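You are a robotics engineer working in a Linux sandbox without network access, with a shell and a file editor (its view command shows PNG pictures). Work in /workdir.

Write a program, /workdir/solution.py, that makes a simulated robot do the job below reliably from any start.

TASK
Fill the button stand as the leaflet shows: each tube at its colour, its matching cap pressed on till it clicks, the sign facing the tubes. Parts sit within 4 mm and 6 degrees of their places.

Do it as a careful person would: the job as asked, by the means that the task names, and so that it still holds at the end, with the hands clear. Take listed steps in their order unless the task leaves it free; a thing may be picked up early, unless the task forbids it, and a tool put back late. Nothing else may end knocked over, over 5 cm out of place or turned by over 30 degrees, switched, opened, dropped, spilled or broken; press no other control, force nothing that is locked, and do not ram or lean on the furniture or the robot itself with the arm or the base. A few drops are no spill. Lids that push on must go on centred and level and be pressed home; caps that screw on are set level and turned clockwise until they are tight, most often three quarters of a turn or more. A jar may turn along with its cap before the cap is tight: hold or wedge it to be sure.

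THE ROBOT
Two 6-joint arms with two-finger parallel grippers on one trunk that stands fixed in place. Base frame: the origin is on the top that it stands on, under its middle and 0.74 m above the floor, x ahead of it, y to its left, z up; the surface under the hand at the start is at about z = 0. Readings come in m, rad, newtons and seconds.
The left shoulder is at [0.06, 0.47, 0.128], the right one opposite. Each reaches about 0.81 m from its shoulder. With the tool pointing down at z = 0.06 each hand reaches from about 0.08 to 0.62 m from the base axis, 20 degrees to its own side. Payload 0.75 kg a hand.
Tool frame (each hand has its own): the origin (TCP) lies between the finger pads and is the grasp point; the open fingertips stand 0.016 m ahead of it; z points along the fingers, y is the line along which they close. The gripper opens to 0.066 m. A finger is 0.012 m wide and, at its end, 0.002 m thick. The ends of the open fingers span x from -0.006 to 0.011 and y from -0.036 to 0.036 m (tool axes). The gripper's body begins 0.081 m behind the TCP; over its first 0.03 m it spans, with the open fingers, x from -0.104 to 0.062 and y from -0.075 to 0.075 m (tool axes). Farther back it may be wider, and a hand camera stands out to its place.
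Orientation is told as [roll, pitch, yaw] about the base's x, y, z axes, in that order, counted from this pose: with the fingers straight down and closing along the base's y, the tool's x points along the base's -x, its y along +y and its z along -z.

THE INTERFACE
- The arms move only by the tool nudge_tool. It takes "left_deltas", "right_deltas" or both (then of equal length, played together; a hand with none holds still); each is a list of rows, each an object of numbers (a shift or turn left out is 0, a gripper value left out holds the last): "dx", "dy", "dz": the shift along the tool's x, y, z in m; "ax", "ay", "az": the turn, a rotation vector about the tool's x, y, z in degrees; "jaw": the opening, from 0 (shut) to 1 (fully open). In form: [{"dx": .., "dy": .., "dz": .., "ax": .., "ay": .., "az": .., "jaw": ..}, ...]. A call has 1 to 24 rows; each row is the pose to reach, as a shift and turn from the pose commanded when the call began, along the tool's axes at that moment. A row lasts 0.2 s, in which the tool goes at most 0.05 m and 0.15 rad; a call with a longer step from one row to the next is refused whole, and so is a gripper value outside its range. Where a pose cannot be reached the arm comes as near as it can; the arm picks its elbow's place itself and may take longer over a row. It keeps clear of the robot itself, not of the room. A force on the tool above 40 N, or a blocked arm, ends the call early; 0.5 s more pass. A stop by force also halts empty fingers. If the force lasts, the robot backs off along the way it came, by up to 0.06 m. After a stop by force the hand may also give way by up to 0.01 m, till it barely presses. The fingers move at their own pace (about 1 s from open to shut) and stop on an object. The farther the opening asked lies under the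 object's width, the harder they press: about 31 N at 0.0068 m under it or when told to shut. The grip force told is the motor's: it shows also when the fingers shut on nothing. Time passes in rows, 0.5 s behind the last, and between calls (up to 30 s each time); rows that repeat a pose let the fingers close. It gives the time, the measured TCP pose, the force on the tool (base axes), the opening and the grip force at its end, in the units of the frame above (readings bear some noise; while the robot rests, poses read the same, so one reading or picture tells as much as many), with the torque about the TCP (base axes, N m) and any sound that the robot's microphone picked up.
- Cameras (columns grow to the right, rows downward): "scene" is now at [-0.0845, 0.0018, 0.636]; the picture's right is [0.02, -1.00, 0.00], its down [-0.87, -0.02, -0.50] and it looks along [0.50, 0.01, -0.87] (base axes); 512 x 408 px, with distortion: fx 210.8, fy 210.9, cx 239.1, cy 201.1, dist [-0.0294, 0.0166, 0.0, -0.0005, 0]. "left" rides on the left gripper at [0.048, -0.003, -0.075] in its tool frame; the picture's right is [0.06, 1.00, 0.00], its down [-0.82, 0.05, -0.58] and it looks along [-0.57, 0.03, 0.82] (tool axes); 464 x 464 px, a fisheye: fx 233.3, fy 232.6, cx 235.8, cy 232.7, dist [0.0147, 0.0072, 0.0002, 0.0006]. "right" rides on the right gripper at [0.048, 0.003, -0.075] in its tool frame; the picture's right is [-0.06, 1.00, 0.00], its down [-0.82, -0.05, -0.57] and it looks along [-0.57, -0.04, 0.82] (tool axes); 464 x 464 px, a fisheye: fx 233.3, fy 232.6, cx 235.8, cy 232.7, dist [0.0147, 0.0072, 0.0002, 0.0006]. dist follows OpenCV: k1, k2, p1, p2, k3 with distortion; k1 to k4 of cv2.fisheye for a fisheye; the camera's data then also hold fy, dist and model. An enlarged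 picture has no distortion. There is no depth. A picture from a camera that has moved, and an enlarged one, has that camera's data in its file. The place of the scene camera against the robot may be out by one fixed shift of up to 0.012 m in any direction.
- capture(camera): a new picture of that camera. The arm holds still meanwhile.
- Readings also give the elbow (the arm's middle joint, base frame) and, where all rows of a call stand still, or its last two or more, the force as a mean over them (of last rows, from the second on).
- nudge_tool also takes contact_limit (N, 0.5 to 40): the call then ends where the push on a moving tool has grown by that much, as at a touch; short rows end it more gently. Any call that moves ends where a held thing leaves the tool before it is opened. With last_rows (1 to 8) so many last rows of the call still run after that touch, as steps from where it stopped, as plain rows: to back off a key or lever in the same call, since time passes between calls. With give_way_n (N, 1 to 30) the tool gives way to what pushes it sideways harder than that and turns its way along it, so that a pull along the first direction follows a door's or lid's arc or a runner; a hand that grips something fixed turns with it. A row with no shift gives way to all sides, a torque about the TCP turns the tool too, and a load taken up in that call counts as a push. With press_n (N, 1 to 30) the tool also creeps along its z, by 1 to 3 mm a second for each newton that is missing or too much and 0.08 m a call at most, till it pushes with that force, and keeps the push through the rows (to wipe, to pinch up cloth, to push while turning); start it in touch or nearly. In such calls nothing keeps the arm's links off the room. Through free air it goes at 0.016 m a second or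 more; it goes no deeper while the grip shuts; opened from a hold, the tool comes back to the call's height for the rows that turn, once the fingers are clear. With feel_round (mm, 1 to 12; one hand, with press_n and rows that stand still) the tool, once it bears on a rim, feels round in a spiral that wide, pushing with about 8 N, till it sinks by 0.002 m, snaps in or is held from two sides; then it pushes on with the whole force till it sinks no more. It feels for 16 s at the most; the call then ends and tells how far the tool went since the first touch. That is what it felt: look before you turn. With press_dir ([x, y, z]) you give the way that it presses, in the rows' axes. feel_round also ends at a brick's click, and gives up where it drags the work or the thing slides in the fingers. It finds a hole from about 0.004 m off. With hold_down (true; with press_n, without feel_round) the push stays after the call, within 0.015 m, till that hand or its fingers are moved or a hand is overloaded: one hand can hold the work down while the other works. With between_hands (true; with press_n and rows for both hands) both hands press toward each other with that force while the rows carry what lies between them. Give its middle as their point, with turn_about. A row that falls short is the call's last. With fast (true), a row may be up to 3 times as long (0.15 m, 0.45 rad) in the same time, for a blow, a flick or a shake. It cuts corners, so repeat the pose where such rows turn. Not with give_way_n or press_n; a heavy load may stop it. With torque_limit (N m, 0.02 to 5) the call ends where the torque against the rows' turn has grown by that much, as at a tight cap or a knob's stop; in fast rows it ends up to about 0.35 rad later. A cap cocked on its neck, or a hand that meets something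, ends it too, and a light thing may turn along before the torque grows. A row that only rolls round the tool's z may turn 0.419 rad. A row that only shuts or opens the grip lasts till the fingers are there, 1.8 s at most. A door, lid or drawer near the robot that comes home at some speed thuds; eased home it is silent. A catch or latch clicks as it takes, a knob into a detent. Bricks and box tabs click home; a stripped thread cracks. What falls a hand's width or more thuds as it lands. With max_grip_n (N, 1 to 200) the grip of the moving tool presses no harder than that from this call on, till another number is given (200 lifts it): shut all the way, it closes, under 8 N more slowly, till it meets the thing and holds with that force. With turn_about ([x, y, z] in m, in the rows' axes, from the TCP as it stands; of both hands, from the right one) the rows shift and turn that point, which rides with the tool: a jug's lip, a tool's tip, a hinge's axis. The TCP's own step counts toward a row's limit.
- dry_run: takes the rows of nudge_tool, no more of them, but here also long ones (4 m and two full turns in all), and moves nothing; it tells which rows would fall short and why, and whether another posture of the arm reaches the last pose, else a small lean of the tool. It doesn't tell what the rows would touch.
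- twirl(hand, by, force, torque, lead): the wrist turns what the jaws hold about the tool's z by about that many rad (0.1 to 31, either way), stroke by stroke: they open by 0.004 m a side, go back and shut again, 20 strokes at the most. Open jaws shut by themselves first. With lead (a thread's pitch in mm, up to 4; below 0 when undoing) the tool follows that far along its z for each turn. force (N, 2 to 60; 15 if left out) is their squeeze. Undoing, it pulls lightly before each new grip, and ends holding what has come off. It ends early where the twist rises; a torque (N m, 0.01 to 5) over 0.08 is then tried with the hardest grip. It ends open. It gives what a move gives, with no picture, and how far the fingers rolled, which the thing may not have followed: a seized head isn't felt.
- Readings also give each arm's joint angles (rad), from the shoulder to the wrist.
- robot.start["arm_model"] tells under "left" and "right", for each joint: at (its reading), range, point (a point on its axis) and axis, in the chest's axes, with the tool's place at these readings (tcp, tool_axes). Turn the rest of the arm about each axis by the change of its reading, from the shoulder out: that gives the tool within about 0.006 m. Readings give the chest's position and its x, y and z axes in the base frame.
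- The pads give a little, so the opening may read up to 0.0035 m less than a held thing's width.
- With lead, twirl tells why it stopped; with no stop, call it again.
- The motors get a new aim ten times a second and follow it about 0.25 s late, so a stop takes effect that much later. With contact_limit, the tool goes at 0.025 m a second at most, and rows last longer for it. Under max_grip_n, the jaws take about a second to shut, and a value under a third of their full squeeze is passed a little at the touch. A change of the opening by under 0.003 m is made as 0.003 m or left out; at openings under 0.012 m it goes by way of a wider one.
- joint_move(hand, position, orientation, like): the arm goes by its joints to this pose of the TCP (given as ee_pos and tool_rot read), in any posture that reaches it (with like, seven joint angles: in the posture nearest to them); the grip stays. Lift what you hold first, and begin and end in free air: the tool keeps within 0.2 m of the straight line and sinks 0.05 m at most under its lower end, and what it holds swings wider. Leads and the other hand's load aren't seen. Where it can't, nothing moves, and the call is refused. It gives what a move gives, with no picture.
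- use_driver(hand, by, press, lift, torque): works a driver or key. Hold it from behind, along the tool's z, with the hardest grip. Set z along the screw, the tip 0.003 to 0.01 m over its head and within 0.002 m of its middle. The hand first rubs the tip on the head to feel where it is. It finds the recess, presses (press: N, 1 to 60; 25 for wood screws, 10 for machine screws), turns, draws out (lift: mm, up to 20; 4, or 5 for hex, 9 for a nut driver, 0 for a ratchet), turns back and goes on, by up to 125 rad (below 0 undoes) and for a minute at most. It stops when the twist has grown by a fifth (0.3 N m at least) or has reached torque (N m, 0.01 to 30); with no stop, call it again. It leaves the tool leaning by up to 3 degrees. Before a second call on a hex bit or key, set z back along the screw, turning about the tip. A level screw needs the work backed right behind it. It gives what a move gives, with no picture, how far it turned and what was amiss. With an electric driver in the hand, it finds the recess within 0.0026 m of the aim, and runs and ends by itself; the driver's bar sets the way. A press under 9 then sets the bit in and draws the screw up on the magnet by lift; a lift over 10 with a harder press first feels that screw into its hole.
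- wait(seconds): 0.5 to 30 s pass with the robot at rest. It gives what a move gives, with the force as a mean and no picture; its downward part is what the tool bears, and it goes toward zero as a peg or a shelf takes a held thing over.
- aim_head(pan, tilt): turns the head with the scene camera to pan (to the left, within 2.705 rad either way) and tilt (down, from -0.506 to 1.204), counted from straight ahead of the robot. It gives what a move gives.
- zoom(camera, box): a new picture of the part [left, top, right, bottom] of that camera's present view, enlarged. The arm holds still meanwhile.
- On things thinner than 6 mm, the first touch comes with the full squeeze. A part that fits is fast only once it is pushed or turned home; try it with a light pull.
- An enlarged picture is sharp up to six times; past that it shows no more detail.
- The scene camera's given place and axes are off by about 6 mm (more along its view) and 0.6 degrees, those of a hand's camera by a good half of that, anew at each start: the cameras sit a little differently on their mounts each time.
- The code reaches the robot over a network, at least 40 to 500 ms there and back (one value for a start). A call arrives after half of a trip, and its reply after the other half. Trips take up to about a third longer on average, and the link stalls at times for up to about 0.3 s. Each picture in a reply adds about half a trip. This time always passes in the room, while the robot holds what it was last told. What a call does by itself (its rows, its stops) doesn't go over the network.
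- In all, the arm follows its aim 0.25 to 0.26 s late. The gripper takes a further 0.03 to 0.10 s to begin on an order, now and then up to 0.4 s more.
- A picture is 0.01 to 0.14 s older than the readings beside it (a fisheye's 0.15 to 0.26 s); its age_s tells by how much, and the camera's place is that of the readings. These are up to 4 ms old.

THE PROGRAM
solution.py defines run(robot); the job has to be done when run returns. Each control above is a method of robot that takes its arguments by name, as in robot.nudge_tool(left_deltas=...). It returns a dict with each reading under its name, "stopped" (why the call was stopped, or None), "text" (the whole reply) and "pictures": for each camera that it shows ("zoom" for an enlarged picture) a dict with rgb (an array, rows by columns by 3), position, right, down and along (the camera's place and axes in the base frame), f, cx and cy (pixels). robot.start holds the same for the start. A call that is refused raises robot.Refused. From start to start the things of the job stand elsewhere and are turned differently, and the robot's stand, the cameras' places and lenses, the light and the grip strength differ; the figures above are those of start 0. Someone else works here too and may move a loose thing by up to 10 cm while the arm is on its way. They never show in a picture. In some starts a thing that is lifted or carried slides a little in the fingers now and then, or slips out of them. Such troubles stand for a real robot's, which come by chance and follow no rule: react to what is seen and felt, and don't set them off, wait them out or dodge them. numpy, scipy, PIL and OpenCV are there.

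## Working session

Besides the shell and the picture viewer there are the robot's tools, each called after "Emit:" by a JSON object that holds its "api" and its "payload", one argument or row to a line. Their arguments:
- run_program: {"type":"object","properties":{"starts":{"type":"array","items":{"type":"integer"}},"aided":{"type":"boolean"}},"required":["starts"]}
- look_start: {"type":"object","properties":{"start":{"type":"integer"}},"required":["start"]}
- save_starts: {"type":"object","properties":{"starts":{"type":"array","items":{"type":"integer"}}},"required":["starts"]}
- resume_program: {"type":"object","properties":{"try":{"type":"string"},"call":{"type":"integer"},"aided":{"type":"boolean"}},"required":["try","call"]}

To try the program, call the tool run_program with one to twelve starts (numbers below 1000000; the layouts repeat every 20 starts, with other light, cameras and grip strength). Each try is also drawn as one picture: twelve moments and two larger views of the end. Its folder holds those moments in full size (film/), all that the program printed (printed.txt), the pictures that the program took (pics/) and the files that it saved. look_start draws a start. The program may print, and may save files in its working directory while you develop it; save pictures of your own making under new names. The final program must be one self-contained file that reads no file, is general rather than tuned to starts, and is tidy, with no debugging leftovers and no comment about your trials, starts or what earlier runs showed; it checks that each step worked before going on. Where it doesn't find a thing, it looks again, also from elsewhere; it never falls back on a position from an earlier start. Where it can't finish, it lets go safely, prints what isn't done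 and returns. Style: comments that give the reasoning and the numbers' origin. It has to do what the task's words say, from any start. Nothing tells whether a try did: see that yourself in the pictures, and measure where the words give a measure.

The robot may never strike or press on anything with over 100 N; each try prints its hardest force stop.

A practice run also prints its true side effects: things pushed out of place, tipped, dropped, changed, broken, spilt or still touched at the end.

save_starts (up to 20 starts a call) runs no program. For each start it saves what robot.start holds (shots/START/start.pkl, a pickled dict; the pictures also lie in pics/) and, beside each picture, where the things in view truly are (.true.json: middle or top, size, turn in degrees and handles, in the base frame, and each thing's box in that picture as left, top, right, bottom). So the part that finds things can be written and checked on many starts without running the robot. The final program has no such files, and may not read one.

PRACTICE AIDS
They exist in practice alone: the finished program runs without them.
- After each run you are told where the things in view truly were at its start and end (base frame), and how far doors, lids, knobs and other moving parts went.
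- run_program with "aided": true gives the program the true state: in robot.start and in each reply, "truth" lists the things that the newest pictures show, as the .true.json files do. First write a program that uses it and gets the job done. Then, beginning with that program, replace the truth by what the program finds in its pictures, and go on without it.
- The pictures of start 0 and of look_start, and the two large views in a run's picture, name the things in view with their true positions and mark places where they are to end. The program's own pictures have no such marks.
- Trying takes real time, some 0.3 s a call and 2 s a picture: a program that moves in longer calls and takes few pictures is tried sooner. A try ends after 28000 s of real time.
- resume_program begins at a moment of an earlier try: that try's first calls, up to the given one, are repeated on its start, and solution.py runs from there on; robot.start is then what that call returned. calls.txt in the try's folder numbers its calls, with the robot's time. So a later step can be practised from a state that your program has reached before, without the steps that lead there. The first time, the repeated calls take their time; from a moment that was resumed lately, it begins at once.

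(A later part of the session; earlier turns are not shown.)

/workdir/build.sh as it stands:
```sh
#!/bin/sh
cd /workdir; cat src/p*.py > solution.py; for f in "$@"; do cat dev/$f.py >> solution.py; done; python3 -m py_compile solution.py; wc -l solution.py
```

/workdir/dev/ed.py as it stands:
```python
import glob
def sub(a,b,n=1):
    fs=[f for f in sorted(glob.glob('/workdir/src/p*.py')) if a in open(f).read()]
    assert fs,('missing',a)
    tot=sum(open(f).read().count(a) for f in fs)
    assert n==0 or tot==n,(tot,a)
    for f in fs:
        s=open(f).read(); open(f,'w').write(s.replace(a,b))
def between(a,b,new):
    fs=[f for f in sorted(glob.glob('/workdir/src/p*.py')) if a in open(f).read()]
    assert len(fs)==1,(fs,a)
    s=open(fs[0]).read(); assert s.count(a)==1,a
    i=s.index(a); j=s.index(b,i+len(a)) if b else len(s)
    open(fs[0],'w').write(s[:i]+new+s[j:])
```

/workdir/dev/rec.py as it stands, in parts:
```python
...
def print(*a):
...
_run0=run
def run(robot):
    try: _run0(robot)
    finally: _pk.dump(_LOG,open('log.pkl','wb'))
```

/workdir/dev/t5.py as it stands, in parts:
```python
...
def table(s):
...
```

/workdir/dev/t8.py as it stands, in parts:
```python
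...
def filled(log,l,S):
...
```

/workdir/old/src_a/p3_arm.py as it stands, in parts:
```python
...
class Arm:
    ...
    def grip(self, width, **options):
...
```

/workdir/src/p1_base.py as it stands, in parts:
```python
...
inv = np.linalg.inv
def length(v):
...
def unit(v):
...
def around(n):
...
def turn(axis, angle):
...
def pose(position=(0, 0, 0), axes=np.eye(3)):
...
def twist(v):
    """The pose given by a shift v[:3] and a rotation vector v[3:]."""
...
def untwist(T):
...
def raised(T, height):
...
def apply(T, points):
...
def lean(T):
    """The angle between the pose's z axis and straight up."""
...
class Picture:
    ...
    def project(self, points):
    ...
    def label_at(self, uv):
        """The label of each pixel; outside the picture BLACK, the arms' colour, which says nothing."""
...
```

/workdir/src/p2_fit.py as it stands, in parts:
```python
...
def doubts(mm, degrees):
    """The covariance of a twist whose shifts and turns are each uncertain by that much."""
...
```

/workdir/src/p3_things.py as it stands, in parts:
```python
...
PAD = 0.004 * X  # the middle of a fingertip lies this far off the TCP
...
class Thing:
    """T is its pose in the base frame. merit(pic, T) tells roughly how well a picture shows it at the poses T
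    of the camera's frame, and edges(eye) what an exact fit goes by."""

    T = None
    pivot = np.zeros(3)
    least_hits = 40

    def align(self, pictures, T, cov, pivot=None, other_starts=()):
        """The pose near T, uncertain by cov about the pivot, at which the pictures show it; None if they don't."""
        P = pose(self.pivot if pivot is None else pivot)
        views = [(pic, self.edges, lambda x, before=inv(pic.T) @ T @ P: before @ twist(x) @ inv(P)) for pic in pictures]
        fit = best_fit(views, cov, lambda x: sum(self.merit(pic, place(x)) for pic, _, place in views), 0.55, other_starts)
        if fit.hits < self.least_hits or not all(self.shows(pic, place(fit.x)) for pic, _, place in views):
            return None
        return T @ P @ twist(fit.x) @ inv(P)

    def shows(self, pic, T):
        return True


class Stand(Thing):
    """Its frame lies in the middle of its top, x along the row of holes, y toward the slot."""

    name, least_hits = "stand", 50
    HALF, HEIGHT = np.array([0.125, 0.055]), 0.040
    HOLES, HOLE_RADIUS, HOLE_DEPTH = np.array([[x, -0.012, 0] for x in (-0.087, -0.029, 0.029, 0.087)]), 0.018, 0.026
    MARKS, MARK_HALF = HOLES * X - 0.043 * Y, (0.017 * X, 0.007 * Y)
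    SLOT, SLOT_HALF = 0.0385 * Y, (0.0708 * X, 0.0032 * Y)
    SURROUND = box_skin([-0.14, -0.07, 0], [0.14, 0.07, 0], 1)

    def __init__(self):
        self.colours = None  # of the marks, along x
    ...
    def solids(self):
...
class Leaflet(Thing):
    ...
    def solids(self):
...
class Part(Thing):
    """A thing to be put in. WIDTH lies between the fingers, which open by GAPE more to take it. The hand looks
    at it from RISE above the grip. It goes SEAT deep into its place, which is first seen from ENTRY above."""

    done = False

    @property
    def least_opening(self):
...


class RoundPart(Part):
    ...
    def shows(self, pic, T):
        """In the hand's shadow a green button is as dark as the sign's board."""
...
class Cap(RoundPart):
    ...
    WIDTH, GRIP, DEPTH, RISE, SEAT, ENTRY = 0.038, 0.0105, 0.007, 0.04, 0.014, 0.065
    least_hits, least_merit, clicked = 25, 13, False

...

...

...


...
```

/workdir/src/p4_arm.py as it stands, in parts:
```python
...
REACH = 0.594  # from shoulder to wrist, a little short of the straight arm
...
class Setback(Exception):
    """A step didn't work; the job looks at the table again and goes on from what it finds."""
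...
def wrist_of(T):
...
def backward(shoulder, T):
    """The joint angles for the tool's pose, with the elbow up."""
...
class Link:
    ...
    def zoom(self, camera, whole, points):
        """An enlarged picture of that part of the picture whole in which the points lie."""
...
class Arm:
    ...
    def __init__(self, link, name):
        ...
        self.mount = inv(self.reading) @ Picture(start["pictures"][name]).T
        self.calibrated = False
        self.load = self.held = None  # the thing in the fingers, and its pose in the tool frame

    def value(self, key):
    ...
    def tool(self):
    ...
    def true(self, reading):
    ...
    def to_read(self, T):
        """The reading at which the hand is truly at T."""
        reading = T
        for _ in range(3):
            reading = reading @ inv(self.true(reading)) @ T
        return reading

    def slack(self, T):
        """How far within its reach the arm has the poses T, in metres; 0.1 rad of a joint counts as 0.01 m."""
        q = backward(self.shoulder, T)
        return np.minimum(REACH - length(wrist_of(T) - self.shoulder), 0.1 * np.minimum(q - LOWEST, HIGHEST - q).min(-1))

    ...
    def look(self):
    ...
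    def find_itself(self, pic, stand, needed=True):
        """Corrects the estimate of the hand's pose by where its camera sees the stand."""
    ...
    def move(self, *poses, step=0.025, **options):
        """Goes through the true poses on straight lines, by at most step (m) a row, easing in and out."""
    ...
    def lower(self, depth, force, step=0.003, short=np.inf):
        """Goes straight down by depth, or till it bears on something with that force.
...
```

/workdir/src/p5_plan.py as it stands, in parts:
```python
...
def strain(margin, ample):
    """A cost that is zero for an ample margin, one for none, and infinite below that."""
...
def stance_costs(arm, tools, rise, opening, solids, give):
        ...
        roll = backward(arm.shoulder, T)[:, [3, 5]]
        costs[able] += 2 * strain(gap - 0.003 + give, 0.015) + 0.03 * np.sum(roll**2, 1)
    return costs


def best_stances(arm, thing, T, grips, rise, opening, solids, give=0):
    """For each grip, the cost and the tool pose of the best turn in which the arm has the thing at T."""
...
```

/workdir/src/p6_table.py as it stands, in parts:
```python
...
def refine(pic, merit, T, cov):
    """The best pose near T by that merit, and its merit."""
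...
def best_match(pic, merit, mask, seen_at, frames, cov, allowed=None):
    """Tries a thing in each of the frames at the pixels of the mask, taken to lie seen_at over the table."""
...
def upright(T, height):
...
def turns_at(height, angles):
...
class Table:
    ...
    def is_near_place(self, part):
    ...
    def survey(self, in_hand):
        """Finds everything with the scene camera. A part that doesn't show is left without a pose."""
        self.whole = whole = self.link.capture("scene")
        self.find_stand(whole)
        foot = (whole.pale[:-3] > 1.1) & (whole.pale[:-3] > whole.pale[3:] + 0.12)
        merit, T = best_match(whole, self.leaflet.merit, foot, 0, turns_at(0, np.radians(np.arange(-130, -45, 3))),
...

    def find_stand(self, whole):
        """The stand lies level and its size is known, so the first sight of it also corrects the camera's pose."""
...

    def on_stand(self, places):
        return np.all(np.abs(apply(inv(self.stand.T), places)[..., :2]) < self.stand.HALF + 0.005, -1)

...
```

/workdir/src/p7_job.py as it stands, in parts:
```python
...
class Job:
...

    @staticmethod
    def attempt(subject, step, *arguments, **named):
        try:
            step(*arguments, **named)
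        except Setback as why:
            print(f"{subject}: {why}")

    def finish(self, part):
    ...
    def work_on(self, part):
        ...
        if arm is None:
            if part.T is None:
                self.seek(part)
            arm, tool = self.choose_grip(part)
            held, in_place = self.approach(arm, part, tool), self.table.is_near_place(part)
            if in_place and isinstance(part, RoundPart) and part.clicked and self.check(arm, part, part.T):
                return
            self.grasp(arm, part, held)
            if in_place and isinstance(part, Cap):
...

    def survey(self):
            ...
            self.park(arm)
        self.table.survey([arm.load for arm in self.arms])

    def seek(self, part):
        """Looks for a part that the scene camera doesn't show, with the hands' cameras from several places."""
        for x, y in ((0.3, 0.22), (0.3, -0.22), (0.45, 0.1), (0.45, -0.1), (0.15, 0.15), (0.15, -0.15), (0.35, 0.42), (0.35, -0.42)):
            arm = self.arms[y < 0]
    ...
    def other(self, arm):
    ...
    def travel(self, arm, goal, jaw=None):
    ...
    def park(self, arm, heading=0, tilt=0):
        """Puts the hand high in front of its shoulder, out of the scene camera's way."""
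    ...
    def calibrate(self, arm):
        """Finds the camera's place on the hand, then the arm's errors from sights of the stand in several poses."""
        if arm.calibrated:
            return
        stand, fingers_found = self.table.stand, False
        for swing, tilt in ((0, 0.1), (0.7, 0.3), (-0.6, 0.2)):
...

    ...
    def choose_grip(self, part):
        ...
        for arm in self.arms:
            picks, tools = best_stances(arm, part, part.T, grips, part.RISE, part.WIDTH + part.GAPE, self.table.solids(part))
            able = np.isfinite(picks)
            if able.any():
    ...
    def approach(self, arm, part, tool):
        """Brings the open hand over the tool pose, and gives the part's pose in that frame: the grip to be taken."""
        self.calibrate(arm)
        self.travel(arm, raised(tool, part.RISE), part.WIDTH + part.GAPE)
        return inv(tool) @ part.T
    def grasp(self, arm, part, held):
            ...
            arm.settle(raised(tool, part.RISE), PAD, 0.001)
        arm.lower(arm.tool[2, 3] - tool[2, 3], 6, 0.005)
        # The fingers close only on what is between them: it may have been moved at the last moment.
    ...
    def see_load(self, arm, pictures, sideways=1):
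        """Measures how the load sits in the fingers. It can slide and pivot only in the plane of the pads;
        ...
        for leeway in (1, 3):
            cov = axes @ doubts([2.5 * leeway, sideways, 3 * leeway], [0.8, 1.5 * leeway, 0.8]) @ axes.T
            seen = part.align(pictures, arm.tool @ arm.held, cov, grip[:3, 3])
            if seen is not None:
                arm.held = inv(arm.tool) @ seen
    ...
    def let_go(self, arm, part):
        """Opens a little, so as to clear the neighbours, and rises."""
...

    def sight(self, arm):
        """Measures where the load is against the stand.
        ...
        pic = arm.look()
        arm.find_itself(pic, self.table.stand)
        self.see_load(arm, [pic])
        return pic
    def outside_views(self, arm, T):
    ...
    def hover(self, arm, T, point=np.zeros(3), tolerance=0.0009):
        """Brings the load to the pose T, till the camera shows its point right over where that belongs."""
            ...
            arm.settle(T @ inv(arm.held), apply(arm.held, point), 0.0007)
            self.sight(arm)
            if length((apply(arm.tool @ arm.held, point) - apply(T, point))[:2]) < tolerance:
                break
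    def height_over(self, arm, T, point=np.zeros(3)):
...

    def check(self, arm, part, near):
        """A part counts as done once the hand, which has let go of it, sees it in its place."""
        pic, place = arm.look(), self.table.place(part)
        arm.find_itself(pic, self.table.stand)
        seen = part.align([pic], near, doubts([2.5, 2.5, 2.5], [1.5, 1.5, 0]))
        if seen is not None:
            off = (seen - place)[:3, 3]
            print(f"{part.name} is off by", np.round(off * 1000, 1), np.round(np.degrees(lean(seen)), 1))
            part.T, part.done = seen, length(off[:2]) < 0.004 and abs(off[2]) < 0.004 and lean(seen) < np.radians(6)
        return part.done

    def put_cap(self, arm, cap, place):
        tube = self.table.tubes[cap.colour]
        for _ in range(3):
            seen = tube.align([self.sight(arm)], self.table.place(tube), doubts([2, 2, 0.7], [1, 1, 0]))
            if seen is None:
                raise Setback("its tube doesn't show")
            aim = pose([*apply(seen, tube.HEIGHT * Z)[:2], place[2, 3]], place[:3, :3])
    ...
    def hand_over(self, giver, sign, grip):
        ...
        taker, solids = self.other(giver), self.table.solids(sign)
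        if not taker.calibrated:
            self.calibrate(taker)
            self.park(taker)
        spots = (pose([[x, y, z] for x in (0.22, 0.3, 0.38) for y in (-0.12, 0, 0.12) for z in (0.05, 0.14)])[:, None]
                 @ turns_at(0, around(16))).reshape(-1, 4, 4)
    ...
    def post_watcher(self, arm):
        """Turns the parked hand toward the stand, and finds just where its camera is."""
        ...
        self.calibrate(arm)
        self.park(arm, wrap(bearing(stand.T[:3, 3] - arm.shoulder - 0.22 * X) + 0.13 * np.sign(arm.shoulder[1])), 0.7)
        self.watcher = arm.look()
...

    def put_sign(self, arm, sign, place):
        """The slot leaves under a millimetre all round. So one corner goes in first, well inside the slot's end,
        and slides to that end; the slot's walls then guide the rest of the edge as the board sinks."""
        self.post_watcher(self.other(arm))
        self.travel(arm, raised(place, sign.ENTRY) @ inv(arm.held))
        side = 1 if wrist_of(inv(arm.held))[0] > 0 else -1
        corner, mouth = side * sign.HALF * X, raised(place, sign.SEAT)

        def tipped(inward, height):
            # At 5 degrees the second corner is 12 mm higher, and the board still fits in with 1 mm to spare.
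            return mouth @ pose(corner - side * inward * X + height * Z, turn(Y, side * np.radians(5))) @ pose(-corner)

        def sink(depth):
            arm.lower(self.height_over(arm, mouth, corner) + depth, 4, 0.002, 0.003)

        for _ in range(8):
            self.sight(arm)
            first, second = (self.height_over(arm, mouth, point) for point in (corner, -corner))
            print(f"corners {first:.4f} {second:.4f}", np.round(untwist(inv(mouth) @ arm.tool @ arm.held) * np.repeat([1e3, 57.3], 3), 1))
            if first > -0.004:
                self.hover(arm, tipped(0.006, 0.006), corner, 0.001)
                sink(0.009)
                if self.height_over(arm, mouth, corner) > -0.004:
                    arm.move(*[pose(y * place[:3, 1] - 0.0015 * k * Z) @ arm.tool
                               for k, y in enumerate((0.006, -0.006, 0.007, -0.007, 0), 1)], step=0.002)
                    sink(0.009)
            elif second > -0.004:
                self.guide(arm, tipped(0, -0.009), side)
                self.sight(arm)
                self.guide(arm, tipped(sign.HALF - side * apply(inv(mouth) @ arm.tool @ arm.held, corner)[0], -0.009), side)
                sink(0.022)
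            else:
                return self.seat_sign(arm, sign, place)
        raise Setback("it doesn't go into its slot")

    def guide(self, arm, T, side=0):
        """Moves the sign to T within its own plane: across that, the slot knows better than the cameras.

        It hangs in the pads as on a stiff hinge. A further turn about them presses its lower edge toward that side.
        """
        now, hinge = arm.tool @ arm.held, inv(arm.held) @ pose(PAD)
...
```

```bash
cd /workdir/dev && python3 - <<'E'
from ed import *
# --- 1: the stand at its last pose first
sub("    least_hits = 40\n\n    def align","    least_hits, least_share = 40, 0\n\n    def align")
sub("if fit.hits < self.least_hits or not all(self.shows(pic, place(fit.x)) for pic, _, place in views):\n            return None",
    "shown = all(self.shows(pic, place(fit.x)) for pic, _, place in views)\n        if not shown or fit.hits < self.least_hits or fit.share < self.least_share:\n            return None")
sub('name, least_hits = "stand", 50','name, least_hits, least_share = "stand", 50, 0.42')
between("    def find_stand(self, whole):","    def on_stand(",'''    def rough_stand(self, whole):
        """The stand's rough pose, from a search of the whole table, and an enlarged picture of it."""
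        stand = self.stand
        _, T = best_match(whole, stand.merit, whole.labels == WOOD, stand.HEIGHT, turns_at(stand.HEIGHT, around(48)),
                          doubts([6, 6, 0], [0, 0, 3]))
        if T is None:
            raise Setback("the stand doesn't show")
        return T, self.link.zoom("scene", whole, apply(T, stand.SURROUND))

    def find_stand(self, whole):
        """The stand lies level and its size is known, so the first sight of it also corrects the camera's pose."""
        stand = self.stand
        T, close = self.rough_stand(whole)
        _, T = refine(close, stand.merit, T, doubts([3, 3, 8], [0, 0, 1.5]))
        marks = close.label_at(close.project(apply(T, stand.MARKS))).tolist()
        if sorted(marks) != [RED, YELLOW, GREEN, BLUE]:
            raise Setback("the stand's colour marks don't show")
        stand.colours = marks
        seen = stand.align([close], T, doubts([5, 5, 8], [0.6, 0.6, 2]))
        if seen is None:
            raise Setback("the stand doesn't show")
        stand.T = upright(seen, stand.HEIGHT)
        self.correction = stand.T @ inv(seen)

    def follow_stand(self, whole):
        """Looks for the stand where it was, else anywhere; what is in it has moved along."""
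        stand, cov = self.stand, doubts([4, 4, 0.5], [0, 0, 2])
        seen = stand.align([self.link.zoom("scene", whole, apply(stand.T, stand.SURROUND))], stand.T, cov)
        if seen is None:
            T, close = self.rough_stand(whole)
            seen = stand.align([close], T, cov)
        if seen is None:
            raise Setback("the stand doesn't show")
        T = upright(seen, stand.HEIGHT)
        for part in self.parts:
            if part.done:
                part.T = T @ inv(stand.T) @ part.T
        stand.T = T

''')
sub('''        self.find_stand(whole)
        foot''','''        if self.correction is None:
            self.find_stand(whole)
        whole.T = self.correction @ whole.T
        self.follow_stand(whole)
        foot''')
# --- 2: the check goes by the top
between("    def check(self, arm, part, near):","    def put_cap(",'''    def check(self, arm, part, near):
        """A part counts as done once the hand, which has let go of it, sees its top where that belongs.

        A tube that is all the way down its hole stands flat on the bottom, within the 2 mm of play that it has.
        """
        pic, place, stand = arm.look(), self.table.place(part), self.table.stand
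        arm.find_itself(pic, stand, needed=False)
        seen = part.align([pic], upright(near, place[2, 3]), doubts([2.5, 2.5, 2.5], [0.5, 0.5, 0]))
        if seen is not None:
            off = apply(seen, part.pivot) - apply(place, part.pivot)
            print(f"{part.name} is off by", np.round(off * 1000, 1), np.round(np.degrees(lean(seen)), 1))
            part.T, part.done = seen, length(off[:2]) < 0.006 and abs(off[2]) < 0.005
        if part.done:
            stand.filled[part.colour] = apply(inv(stand.T) @ place, part.pivot)[2]
        return part.done

''')
# --- 3: the load
sub('''            cov = axes @ doubts([2.5 * leeway, sideways, 3 * leeway], [0.8, 1.5 * leeway, 0.8]) @ axes.T
            seen = part.align(pictures, arm.tool @ arm.held, cov, grip[:3, 3])
''','''            cov = axes @ doubts([2.5 * leeway, sideways, 3 * leeway], part.SWAY * np.array([0.5, leeway, 0.5])) @ axes.T
            pivots = np.radians([-8, -5, -2.5, 2.5, 5, 8]) * part.SWAY
            seen = part.align(pictures, arm.tool @ arm.held, cov, grip[:3, 3], np.outer(pivots, axes[:, 4]))
''')
sub('''    at it from RISE above the grip. It goes SEAT deep into its place, which is first seen from ENTRY above."""

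    done = False
''','''    at it from RISE above the grip. It goes SEAT deep into its place, which is first seen from ENTRY above.
    In the fingers it may pivot by about SWAY degrees; a cap is too light and flat for that."""

    done, SWAY = False, 1.5
''')
sub("    least_hits, least_merit, clicked = 25, 13, False","    SWAY, least_hits, least_merit, clicked = 0.3, 25, 13, False")
# --- 4
sub("arm.lower(arm.tool[2, 3] - tool[2, 3], 6, 0.005)","arm.lower(arm.tool[2, 3] - tool[2, 3], 6, 0.005, 0.003)")
# --- 5: reach
sub('''        """The reading at which the hand is truly at T."""
        reading = T
        for _ in range(3):
            reading = reading @ inv(self.true(reading)) @ T
        return reading
''','''        """The reading at which the hand is truly at T, or as near as it gets without locking the elbow."""
        reading = T
        for _ in range(3):
            reading = reading @ inv(self.true(reading)) @ T
            w = wrist_of(reading) - self.shoulder
            reading = pose(unit(w) * min(0, REACH + 0.005 - length(w))) @ reading
        return reading
''')
sub('''        q = backward(self.shoulder, T)
        return np.minimum(REACH - length(wrist_of(T) - self.shoulder), 0.1''','''        shoulder = self.shoulder + [*self.bias[6:8], 0]
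        q = backward(shoulder, T)
        return np.minimum(REACH - length(wrist_of(T) - shoulder), 0.1''')
sub("        self.calibrated = False\n","        self.calibrated = False\n        self.mishaps = []  # tool poses at which a step failed: another try had better differ\n")
sub('''        costs[able] += 2 * strain(gap - 0.003 + give, 0.015) + 0.03 * np.sum(roll**2, 1)
''','''        costs[able] += 2 * strain(gap - 0.003 + give, 0.015) + 0.03 * np.sum(roll**2, 1)
        for M in arm.mishaps:
            apart = length((T - M)[:, :2, 3]) / 0.03 + np.linalg.norm((T - M)[:, :3, :3], axis=(1, 2)) / 0.5
            costs[able] += np.exp(-apart**2)
''')
sub('''    @staticmethod
    def attempt(subject, step, *arguments, **named):
        try:
            step(*arguments, **named)
        except Setback as why:
            print(f"{subject}: {why}")
''','''    def attempt(self, subject, step, *arguments, **named):
        try:
            step(*arguments, **named)
        except Setback as why:
            print(f"{subject}: {why}")
            for arm in self.arms:
                arm.mishaps.append(arm.tool)
''')
sub("part.RISE, part.WIDTH + part.GAPE, self.table.solids(part))\n            able","part.RISE, part.WIDTH + part.GAPE, self.table.solids(part))\n            able")
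# calibrate both at the start
sub('''        self.table.survey([arm.load for arm in self.arms])
''','''        self.table.survey([arm.load for arm in self.arms])
        if not all(arm.calibrated for arm in self.arms):
            self.calibrate(next(arm for arm in self.arms if not arm.calibrated))
            self.survey()
''')
sub('''        if arm.calibrated:
            return
        stand, fingers_found''','''        stand, fingers_found''')
sub('''        self.calibrate(arm)
        self.travel(arm, raised(tool''','''        self.travel(arm, raised(tool''')
sub('''        if not taker.calibrated:
            self.calibrate(taker)
            self.park(taker)
''','')
sub('''        self.calibrate(arm)
        self.park(arm, wrap''','''        self.park(arm, wrap''')
# later sights are not fatal
sub("        arm.find_itself(pic, self.table.stand)\n        self.see_load(arm, [pic])","        arm.find_itself(pic, self.table.stand, needed)\n        self.see_load(arm, [pic])")
sub("    def sight(self, arm):","    def sight(self, arm, needed=True):")
sub('''0.0007)
            self.sight(arm)''','''0.0007)
            self.sight(arm, needed=False)''')
E
cd .. && grep -n "calibrate" src/*.py && python3 dev/lg.py 012_start28 1-1 >/dev/null; cd dev; python3 sm.py 012_start28 v | tail -32
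```

```text
src/p4_arm.py:102:        self.calibrated = False
src/p7_job.py:62:        if not all(arm.calibrated for arm in self.arms):
src/p7_job.py:63:            self.calibrate(next(arm for arm in self.arms if not arm.calibrated))
src/p7_job.py:112:    def calibrate(self, arm):
src/p7_job.py:120:        arm.calibrated = True
012_start28 570 snaps 4  tube[1.3 1.3 0.1 1.1] t0 cap[1.3 1.3 0.3 1.2] t0 sign[-1.1 0.8 0.0] t0 
     43:red tube is off by [-2.3  3.  -0.5] 2.8
     69:yellow tube is off by [-2.   2.4 -0.6] 2.3
     97:green tube is off by [-0.9  0.3 -0.9] 1.3
     133:blue tube is off by [-1.8  0.3 -0.9] 2.1
     168:red cap is off by [ 0.   0.6 -2.1] 1.0
     198:yellow cap: it didn't click
     214:yellow cap: it isn't between the fingers
     233:yellow cap is off by [-0.4  0.5 -1. ] 0.7
     265:green cap: not seen in the fingers
     271:green cap is off by [ 0.2  1.1 -1. ] 0.6
     308:blue cap is off by [ 1.1  0.8 -0.5] 0.9
     333:corners 0.0232 0.0256 [ 6.3 -0.4 24.4 -0.8 -1.  -0.5]
     346:corners -0.0022 -0.0015 [-4.9  1.7 -1.9  1.8 -0.3 -0.4]
     375:corners -0.0031 -0.0027 [-5.9  2.5 -2.9  1.5 -0.2 -0.3]
     397:corners -0.0029 -0.0035 [-5.4  1.5 -3.2  1.3  0.2 -0.2]
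     411:corners -0.0037 -0.0034 [-3.5  0.1 -3.5  0.8 -0.1 -0.4]
     440:corners -0.0033 -0.0026 [-2.9  0.4 -3.   1.1 -0.3  0.1]
     456:corners -0.0033 -0.0018 [-3.1  0.7 -2.6  0.6 -0.6 -0.2]
     476:corners -0.0039 -0.0024 [-3.7  1.3 -3.1  0.3 -0.6 -0.1]
     490:sign: it doesn't go into its slot
     507:corners 0.0217 0.0259 [ 8.6 -4.1 23.8 -0.8 -1.7 -0.2]
     521:corners -0.0004 0.0016 [ 0.4  1.6  0.6  1.1 -0.8 -0.1]
     543:corners -0.0078 -0.0033 [ 0.6 -1.3 -5.5  0.4 -1.8 -0.2]
     555:corners -0.0233 -0.0109 [  2.2  -1.4 -17.1   0.5  -5.1  -0.9]
     561:down [ 0.4 -0.6 -0.2 -0.2 -0.4 -0.3]
     569:end [ 0.4  1.  -1.   0.5  0.1  0. ]
     570:All tubes, caps and the sign are in place.
```

```bash
cd /workdir/dev && cat m10.py && python3 m10.py 012_start28 | head -60
```

```text
import sys; runs=sys.argv[1:]; sys.argv=['x']
from dr import *
for run in runs:
    log=getlog(rundir(run)); tr={}; E=[]
    for l in log:
        tr.update({t['name']:t for t in l['truth'] or []})
        S=pose(tr['button stand']['centre'][:2]+[.04],turn(Z,np.radians(tr['button stand']['yaw']))); t=tr['buttons sign']
        for n in l['notes']:
            if n[0]=='fit' and n[1]['thing']=='sign' and 'put_sign' in l['where'] and l['kw']['camera']!='scene':
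                M=inv(l['stand'])@n[1]['T']; c=apply(M,.08*Z); ct=apply(inv(S),t['centre']); E.append(c-ct)
                if len(E)<4 or 'hover' not in l['where']: print(l['n'],'est centre',f(c,1e3),'rot',f(untwist(M)[3:],57.3),'true',f(ct,1e3),t['tilt'],t['yaw']-tr['button stand']['yaw'],n[1]['hits'])
    print(run,'bias',f(np.mean(E,0),1e3),f(np.std(E,0),1e3),'stand',f(untwist(inv(S)@log[-1]['stand'])*np.repeat([1e3,57.3],3)))
    for l in log[-7:]:
        for t in l['truth']:
            if t['name']=='buttons sign': print(l['n'],l['where'][-20:],f(apply(inv(S),t['centre']),1e3),t['tilt'],end='; ')
    print()
333 est centre [4.9 39.4 104.4] rot [0.6 -1.0 -0.6] true [5.2 38.7 106.0] 1 0.0 161
338 est centre [-0.7 38.3 99.2] rot [1.9 -4.9 -0.2] true [-0.6 37.1 102.0] 5 0.0 132
346 est centre [-5.2 38.7 78.2] rot [2.9 -0.3 -0.4] true [-5.0 38.0 81.0] 2 0.0 150
375 est centre [-6.1 39.3 77.1] rot [2.4 -0.2 0.1] true [-8.4 39.2 81.0] 2 0.0 123
397 est centre [-5.1 39.1 76.8] rot [2.2 0.2 0.0] true [-4.0 38.3 81.0] 2 0.0 132
411 est centre [-3.7 38.6 76.5] rot [1.6 -0.1 0.0] true [-1.8 37.8 80.0] 1 0.0 159
440 est centre [-3.3 38.8 77.1] rot [2.1 -0.3 0.6] true [-1.8 37.8 80.0] 2 1.0 126
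456 est centre [-4.0 39.3 77.4] rot [1.5 -0.6 0.2] true [-3.1 38.5 81.0] 2 0.0 161
476 est centre [-4.5 40.2 76.9] rot [0.7 -0.6 0.6] true [-3.3 39.5 81.0] 1 1.0 165
507 est centre [6.2 36.4 103.8] rot [0.7 -1.7 -0.1] true [5.0 35.5 104.0] 2 0.0 173
521 est centre [-0.8 39.6 80.6] rot [2.2 -0.8 0.3] true [-2.1 38.8 81.0] 2 1.0 183
543 est centre [-1.9 35.9 74.4] rot [0.0 -1.8 0.0] true [-3.8 37.3 75.0] 2 0.0 137
548 est centre [-3.6 36.5 75.2] rot [1.0 -3.1 -0.3] true [-5.7 36.8 76.0] 3 0.0 130
555 est centre [-4.9 37.8 62.6] rot [1.6 -5.1 -0.4] true [-6.9 37.5 63.0] 5 0.0 147
560 est centre [-3.8 35.6 58.1] rot [-0.5 -4.3 -0.4] true [-6.0 37.7 59.0] 4 0.0 125
569 est centre [0.6 38.8 53.0] rot [0.5 0.1 0.0] true [-1.1 39.0 54.0] 0 0.0 184
012_start28 bias [0.1 0.4 -2.6] [1.6 0.7 1.4] stand [0.8 -8.6 0.0 0.0 0.0 0.7]
564 ign>seat_sign>let_go [-1.1 39.0 54.0] 0; 565 eat_sign>park>travel [-1.1 39.0 54.0] 0; 566 eat_sign>park>travel [-1.1 39.0 54.0] 0; 567 eat_sign>park>travel [-1.1 39.0 54.0] 0; 568 t_sign>outside_views [-1.1 39.0 54.0] 0; 569 t_sign>outside_views [-1.1 39.0 54.0] 0; 570 park>travel [-1.1 39.0 54.0] 0; 
```

```bash
cd /workdir/dev && python3 sm.py 012_start26 v | tail -32; cat signonly.py
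```

```text
     503:sign: it isn't between the fingers
     532:corners 0.0272 0.0336 [ 6.1  0.5 30.4  0.1 -2.6  0.4]
     542:corners -0.0092 0.0038 [ 5.9 -0.2 -2.7  0.  -5.4  0.1]
     555:corners -0.0215 -0.0047 [  8.2  -0.4 -13.1  -0.1  -6.9   0.5]
     561:down [ 2.   0.5 13.6 -0.  -3.3  0.5]
     562:down [-4.1  1.  12.3  0.  -1.7  0.4]
     563:down [-5.8  0.7 12.2 -0.  -1.3  0.4]
     568:end [  9.1   1.9   8.4  -0.8 -11.5  -0.1]
     568:sign: it isn't seen down in its slot
     592:corners 0.0366 0.0639 [ 16.9  -2.2  50.2  -0.4 -11.2   0.2]
     608:corners -0.0091 0.0035 [ 7.1 -0.1 -2.8 -0.1 -5.1  0.1]
     620:corners -0.0170 -0.0001 [ 7.2  1.3 -8.6  0.2 -6.9 -0.1]
     631:corners -0.0078 0.0013 [ 2.7  1.9 -3.2  0.4 -3.7  0. ]
     644:corners -0.0249 -0.0141 [  3.3   1.6 -19.5   0.4  -4.4   0.1]
     650:down [ 1.   0.9  5.8  0.2 -4.3 -0. ]
     651:down [-0.8  0.6  5.7  0.1 -3.5 -0.1]
     652:down [-0.2  1.4  5.   0.2 -3.2 -0. ]
     657:end [ 3.3  3.5  5.4 -0.1 -4.6 -0.5]
     657:sign: it isn't seen down in its slot
     681:corners 0.0326 0.0466 [15.7 -0.6 39.6 -0.4 -5.7  0.3]
     694:corners -0.0091 0.0062 [ 8.6 -0.5 -1.5  0.  -6.3  0. ]
     707:corners -0.0187 -0.0002 [11.7 -0.2 -9.5 -0.1 -7.6  0.4]
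     720:corners -0.0181 -0.0004 [10.3  1.3 -9.2 -0.1 -7.3  0.9]
     732:corners -0.0146 0.0018 [ 9.7  1.2 -6.4 -0.2 -6.7  0.9]
     744:corners -0.0179 -0.0007 [ 5.4  1.5 -9.3 -0.1 -7.   0.8]
     757:corners -0.0252 -0.0136 [  4.9   1.7 -19.4  -0.3  -4.7   1. ]
     763:down [-0.2  1.5  6.  -0.3 -4.1  0.9]
     764:down [-0.5  1.6  5.9 -0.2 -4.   0.9]
     765:down [-0.2  1.3  4.  -0.2 -4.   0.9]
     772:end [ 2.8  2.1  7.9  0.7 -4.1  1.4]
     772:sign: it isn't seen down in its slot
     773:Not done: sign
_run1=Job.run
def _only(self):
    self.table.parts=self.table.parts
    for p in self.table.parts[:8]: p.skip=True
    w=Job.work_on
    def work(self,part):
        if getattr(part,'skip',0): raise StopIteration
        w(self,part)
    self.link.call("aim_head", pan=0, tilt=1.0)
    part=self.table.sign
    for _ in range(2):
        try: self.work_on(part)
        except Setback as why: print(f"{part.name}: {why}")
        if part.done: break
    for arm in self.arms: self.park(arm)
Job.run=_only
```

```bash
cd /workdir/dev && python3 sm.py 012_start26 v | sed -n '12,36p' | grep -v "off by"; python3 lg.py 012_start26 532-568 sign | cut -c1-210
```

```text
     384:corners 0.0338 0.0293 [12.8  4.7 31.5  0.8 -1.8 -0.5]
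     417:corners -0.0081 0.0023 [-3.3  0.9 -2.9  0.6  4.3 -0.1]
     430:corners -0.0181 -0.0106 [  4.    1.5 -14.4   1.    3.1  -0. ]
     436:down [ 0.9 -0.2 -0.4 -0.3  0.2 -0.5]
     443:end [ 1.3 -0.6 -4.9 -1.6  0.5  0.2]
     443:sign: it isn't seen down in its slot
     464:sign: it isn't between the fingers
     484:sign: it isn't between the fingers
     503:sign: it isn't between the fingers
     532:corners 0.0272 0.0336 [ 6.1  0.5 30.4  0.1 -2.6  0.4]
     542:corners -0.0092 0.0038 [ 5.9 -0.2 -2.7  0.  -5.4  0.1]
     555:corners -0.0215 -0.0047 [  8.2  -0.4 -13.1  -0.1  -6.9   0.5]
     561:down [ 2.   0.5 13.6 -0.  -3.3  0.5]
     562:down [-4.1  1.  12.3  0.  -1.7  0.4]
     563:down [-5.8  0.7 12.2 -0.  -1.3  0.4]
     568:end [  9.1   1.9   8.4  -0.8 -11.5  -0.1]
     568:sign: it isn't seen down in its slot
     592:corners 0.0366 0.0639 [ 16.9  -2.2  50.2  -0.4 -11.2   0.2]
     608:corners -0.0091 0.0035 [ 7.1 -0.1 -2.8 -0.1 -5.1  0.1]
     620:corners -0.0170 -0.0001 [ 7.2  1.3 -8.6  0.2 -6.9 -0.1]
     631:corners -0.0078 0.0013 [ 2.7  1.9 -3.2  0.4 -3.7  0. ]
     644:corners -0.0249 -0.0141 [  3.3   1.6 -19.5   0.4  -4.4   0.1]
532 r>put_sign>sight>outside_views zoom r | sign [0.4 3.2 1.8][-0.7 -2.4 0.2] 252/0.48 || corners 0.0272 0.0336 [ 6.1  0.5 30.4  0.1 -2.6  0.4] <butign [422 -33 152] t2>
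533 deliver>put_sign>hover>settle nudg l n9 p[421.7 -21.9 205.1] F[3.0 -3.1 0.1] o3.1 <butign [423 -33 138] t5>
534 deliver>put_sign>hover>settle nudg l n8 p[419.2 -19.4 200.9] F[3.0 -2.5 0.1] o3.1 <butign [420 -30 134] t5>
535 deliver>put_sign>hover>sight capt l | stand [-1.8 -0.8 -0.1][0.3 -0.6 0.0] 44/0.15 | stand [-2.0 -1.3 0.2][0.4 -0.6 0.4] 40/0.14 <butign [420 -30 134] t5>
536 sign>hover>sight>outside_views zoom s | sign [0.4 2.5 -1.1][0.2 0.4 -0.1] 253/0.48 <butign [420 -30 134] t5>
537 sign>hover>sight>outside_views zoom r | sign [0.4 2.5 -1.1][0.2 0.4 -0.1] 253/0.48 <butign [420 -30 134] t5>
538 deliver>put_sign>lower nudg l n10 p[418.5 -19.1 191.7] F[1.1 -2.0 0.7] o3.1 contact=4 <butign [420 -30 125] t5>
539 deliver>put_sign>lower nudg l n5 p[418.2 -19.1 188.1] F[0.6 -1.4 0.6] o3.1 contact=4 <butign [420 -30 121] t5>
540 deliver>put_sign>sight capt l | stand [-2.2 -0.2 -0.3][0.2 -0.5 0.1] 41/0.13 | stand [-1.8 -0.6 -1.1][0.1 -0.7 0.3] 43/0.14 <butign [420 -30 121] t5>
541 r>put_sign>sight>outside_views zoom s | sign [-0.2 3.8 -1.3][-0.2 0.0 0.3] 241/0.46 <butign [420 -30 121] t5>
542 r>put_sign>sight>outside_views zoom r | sign [-0.2 3.8 -1.3][-0.2 0.0 0.3] 241/0.46 || corners -0.0092 0.0038 [ 5.9 -0.2 -2.7  0.  -5.4  0.1] <butign [420 -30 121] t5>
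543 deliver>put_sign>guide nudg l n5 p[415.3 -15.5 184.1] F[0.3 -1.0 -0.3] o3.1 contact=5 <butign [417 -25 117] t4>
544 deliver>put_sign>guide nudg l n2 p[414.5 -14.1 182.6] F[1.0 -0.7 -0.5] o3.1 contact=5 <butign [416 -24 116] t5>
545 deliver>put_sign>sight capt l | stand [-3.0 -0.6 0.3][0.3 -0.8 0.1] 42/0.12 | stand [1.7 -1.9 -4.3][-0.1 -1.7 0.3] 38/0.11 <butign [416 -24 116] t5>
546 r>put_sign>sight>outside_views zoom s | sign [-0.4 3.6 -0.8][-0.2 -2.2 0.4] 233/0.44 <butign [416 -24 116] t5>
547 r>put_sign>sight>outside_views zoom r | sign [-0.4 3.6 -0.8][-0.2 -2.2 0.4] 233/0.44 <butign [416 -24 116] t5>
548 deliver>put_sign>guide nudg l n6 p[413.6 -12.5 192.6] F[-1.1 2.5 -2.4] o3.1 contact=5 <butign [415 -23 125] t6>
549 deliver>put_sign>guide nudg l n5 p[414.7 -13.2 192.6] F[-1.7 2.7 -1.0] o3.1 contact=5 <butign [416 -23 126] t5>
550 deliver>put_sign>lower nudg l n12 p[417.1 -16.6 180.7] F[-0.3 -0.8 1.0] o3.1 contact=4 <butign [419 -27 114] t6>
551 deliver>put_sign>lower nudg l n6 p[417.2 -17.8 179.1] F[-0.7 -1.0 1.0] o3.1 contact=4 STOP stopped in row 6 (.. the force on the tool ch <butign [420 -29 112] t7>
552 deliver>put_sign>lower nudg l n5 p[417.7 -18.2 178.8] F[1.6 -0.7 2.0] o3.1 contact=4 <butign [420 -30 112] t7>
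553 deliver>put_sign>sight capt l | stand [-2.1 0.3 -0.8][0.1 -0.5 -0.0] 42/0.13 | stand [-1.2 1.9 -7.6][0.8 -0.4 0.9] 53/0.15 <butign [420 -30 112] t7>
554 r>put_sign>sight>outside_views zoom s | sign [-0.3 3.6 -1.4][-0.5 -1.9 0.5] 220/0.42 <butign [420 -30 112] t7>
555 r>put_sign>sight>outside_views zoom r | sign [-0.3 3.6 -1.4][-0.5 -1.9 0.5] 220/0.42 || corners -0.0215 -0.0047 [  8.2  -0.4 -13.1  -0.1  -6.9   0.5] <butign [420 -30 112] t7>
556 liver>put_sign>seat_sign>guide nudg l n13 p[419.0 -19.9 178.9] F[1.4 -2.0 2.8] o3.1 contact=5 STOP stopped in row 5 (.. the force on the tool ch <butign [421 -31 112] t7>
557 liver>put_sign>seat_sign>guide nudg l n11 p[420.0 -20.0 180.5] F[0.8 -1.4 1.5] o3.1 contact=5 STOP stopped in row 8 (.. the force on the tool ch <butign [421 -30 113] t6>
558 liver>put_sign>seat_sign>sight capt l | stand [-2.5 -0.7 0.7][0.3 -0.5 0.1] 52/0.15 | stand [-3.4 -1.0 1.4][0.3 -0.3 0.3] 55/0.16 <butign [421 -30 113] t6>
559 >seat_sign>sight>outside_views zoom s | sign [-0.3 3.6 -0.1][-0.8 -2.9 0.3] 221/0.42 <butign [421 -30 113] t6>
560 >seat_sign>sight>outside_views zoom r | sign [-0.3 3.6 -0.1][-0.8 -2.9 0.3] 221/0.42 <butign [421 -30 113] t6>
561 deliver>put_sign>seat_sign nudg l n11 p[420.4 -21.0 181.2] F[1.0 -2.7 2.6] o3.1 contact=5 STOP stopped in row 7 (.. the force on the tool ch || down [ 2.   0.5 13.6 -0.  -3.3  0.5] <butign [421 -31 114] t5>
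562 deliver>put_sign>seat_sign nudg l n9 p[419.8 -19.3 180.6] F[-1.2 1.3 -0.4] o3.1 contact=5 STOP stopped in row 6 (.. the force on the tool ch || down [-4.1  1.  12.3  0.  -1.7  0.4] <butign [420 -29 113] t6>
563 deliver>put_sign>seat_sign nudg l n9 p[419.3 -19.0 180.6] F[0.2 0.0 -0.8] o3.1 contact=5 STOP stopped in row 4 (.. the force on the tool ch || down [-5.8  0.7 12.2 -0.  -1.3  0.4] <butign [420 -29 113] t6>
564 put_sign>seat_sign>let_go>jaws nudg l n1 p[418.9 -17.5 179.8] F[-0.7 1.8 -0.8] o23.9 <butign [417 -25 106] t11>
565 iver>put_sign>seat_sign>let_go nudg l n8 p[418.3 -17.7 225.3] F[-2.4 3.3 -1.8] o23.9 <butign [417 -25 106] t11>
566 put_sign>seat_sign>park>travel nudg l n24 p[280.0 438.8 266.2] F[2.6 -1.4 1.5] o65.5 <butign [417 -25 106] t11>
567 t_sign>seat_sign>outside_views zoom s | sign [-10.8 3.4 6.4][-0.8 -11.5 -0.1] 254/0.48 <butign [417 -25 106] t11>
568 t_sign>seat_sign>outside_views zoom r | sign [-10.8 3.4 6.4][-0.8 -11.5 -0.1] 254/0.48 || end [  9.1   1.9   8.4  -0.8 -11.5  -0.1] || sign: it isn't seen down in its slot <butign [417 -25 106] t11>
```

```bash
cd /workdir/dev && python3 - <<'E'
from ed import *
between("    def put_sign(self, arm, sign, place):","def run(robot):",'''    def put_sign(self, arm, sign, place):
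        """The slot leaves under a millimetre all round. So one corner goes in first, well inside the slot's end,
        and slides to that end; the slot's walls then guide the rest of the edge as the board sinks."""
        self.post_watcher(self.other(arm))
        self.travel(arm, raised(place, sign.ENTRY) @ inv(arm.held))
        mouth, side = raised(place, sign.SEAT), -1 if wrist_of(inv(arm.held))[0] > 0 else 1

        def tipped(degrees, inward, height):
            corner = side * sign.HALF * X
            return mouth @ pose(corner + [-side * inward, 0, height], turn(Y, side * np.radians(degrees))) @ pose(-corner)

        for _ in range(12):
            self.sight(arm)
            low, high = sorted(self.height_over(arm, mouth, end * sign.HALF * X) for end in (-1, 1))
            print(f"corners {low:.4f} {high:.4f}", np.round(untwist(inv(mouth) @ arm.tool @ arm.held) * np.repeat([1e3, 57.3], 3), 1))
            if low > -0.005:
                side = -side  # a miss turns the board in the pads; the other corner then turns the hand back
                self.hover(arm, tipped(9, 0.018, 0.005), side * sign.HALF * X, 0.001)
                # The corner weaves across the slot as it comes down. Friction takes some 5 mm off each way.
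                arm.move(*[pose(0.001 * (across * mouth[:3, 1] - down * Z)) @ arm.tool for across, down in (
                    (0, 9), (6, 12), (-6, 15), (7, 18), (-5, 21), (0, 22))], step=0.002)
            elif high > -0.005:
                # At 5 degrees the second corner is 12 mm higher, and the board still fits in with 1 mm to spare.
                self.guide(arm, (tipped(5, 0, -0.006), -3 * side), (tipped(5, 0, -sign.SEAT), -6 * side))
            elif high > -0.018:
                self.guide(arm, (place, 0))
            else:
                return self.release_sign(arm, sign, place)
        raise Setback("it doesn't go into its slot")

    def guide(self, arm, *steps):
        """Moves the sign through poses within its own plane: across that, the slot knows better than the cameras.

        It hangs in the pads as on a stiff hinge. With each pose comes a further turn of the hand about the pads
        (degrees), which keeps the lower edge pressed toward one end.
        """
        now, hinge = arm.tool @ arm.held, apply(inv(arm.held), PAD)
        arm.move(*[now @ twist(untwist(inv(now) @ T) * [1, 0, 1, 0, 1, 0]) @ pose(hinge, turn(Y, np.radians(push)))
                   @ pose(-hinge) @ inv(arm.held) for T, push in steps], step=0.002)

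    def release_sign(self, arm, sign, place):
        """Lets the sign drop the last bit. Pressed down or sideways, it would spring over and lean on the slot's wall."""
        for _ in range(2):
            arm.move(raised(place, 0.002) @ inv(arm.held), step=0.002, contact_limit=5)
        self.let_go(arm, sign)
        self.park(arm)
        if not self.check_sign(arm):
            raise Setback("it isn't seen down in its slot")

    def check_sign(self, arm):
        """Both its lower corners have to be down; a corner that has missed the slot stands 26 mm higher."""
        sign = self.table.sign
        place = self.table.place(sign)
        seen = sign.align(self.outside_views(arm, place), place, doubts([2, 2, 2], [2, 2, 1]))
        print("end", seen is not None and np.round(untwist(inv(place) @ seen) * np.repeat([1e3, 57.3], 3), 1))
        sign.done = seen is not None and apply(inv(place) @ seen, [sign.HALF * X, -sign.HALF * X])[:, 2].max() < 0.007
        return sign.done


''')
sub('''            if part.T is None:
                self.seek(part)
''','''            if part.T is None:
                self.seek(part)
            if isinstance(part, Sign) and self.table.is_near_place(part):
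                self.post_watcher(self.arms[0])
                if self.check_sign(self.arms[1]):
                    return
''')
E
cd .. && ./build.sh signonly rec
```

```text
1682 solution.py
```

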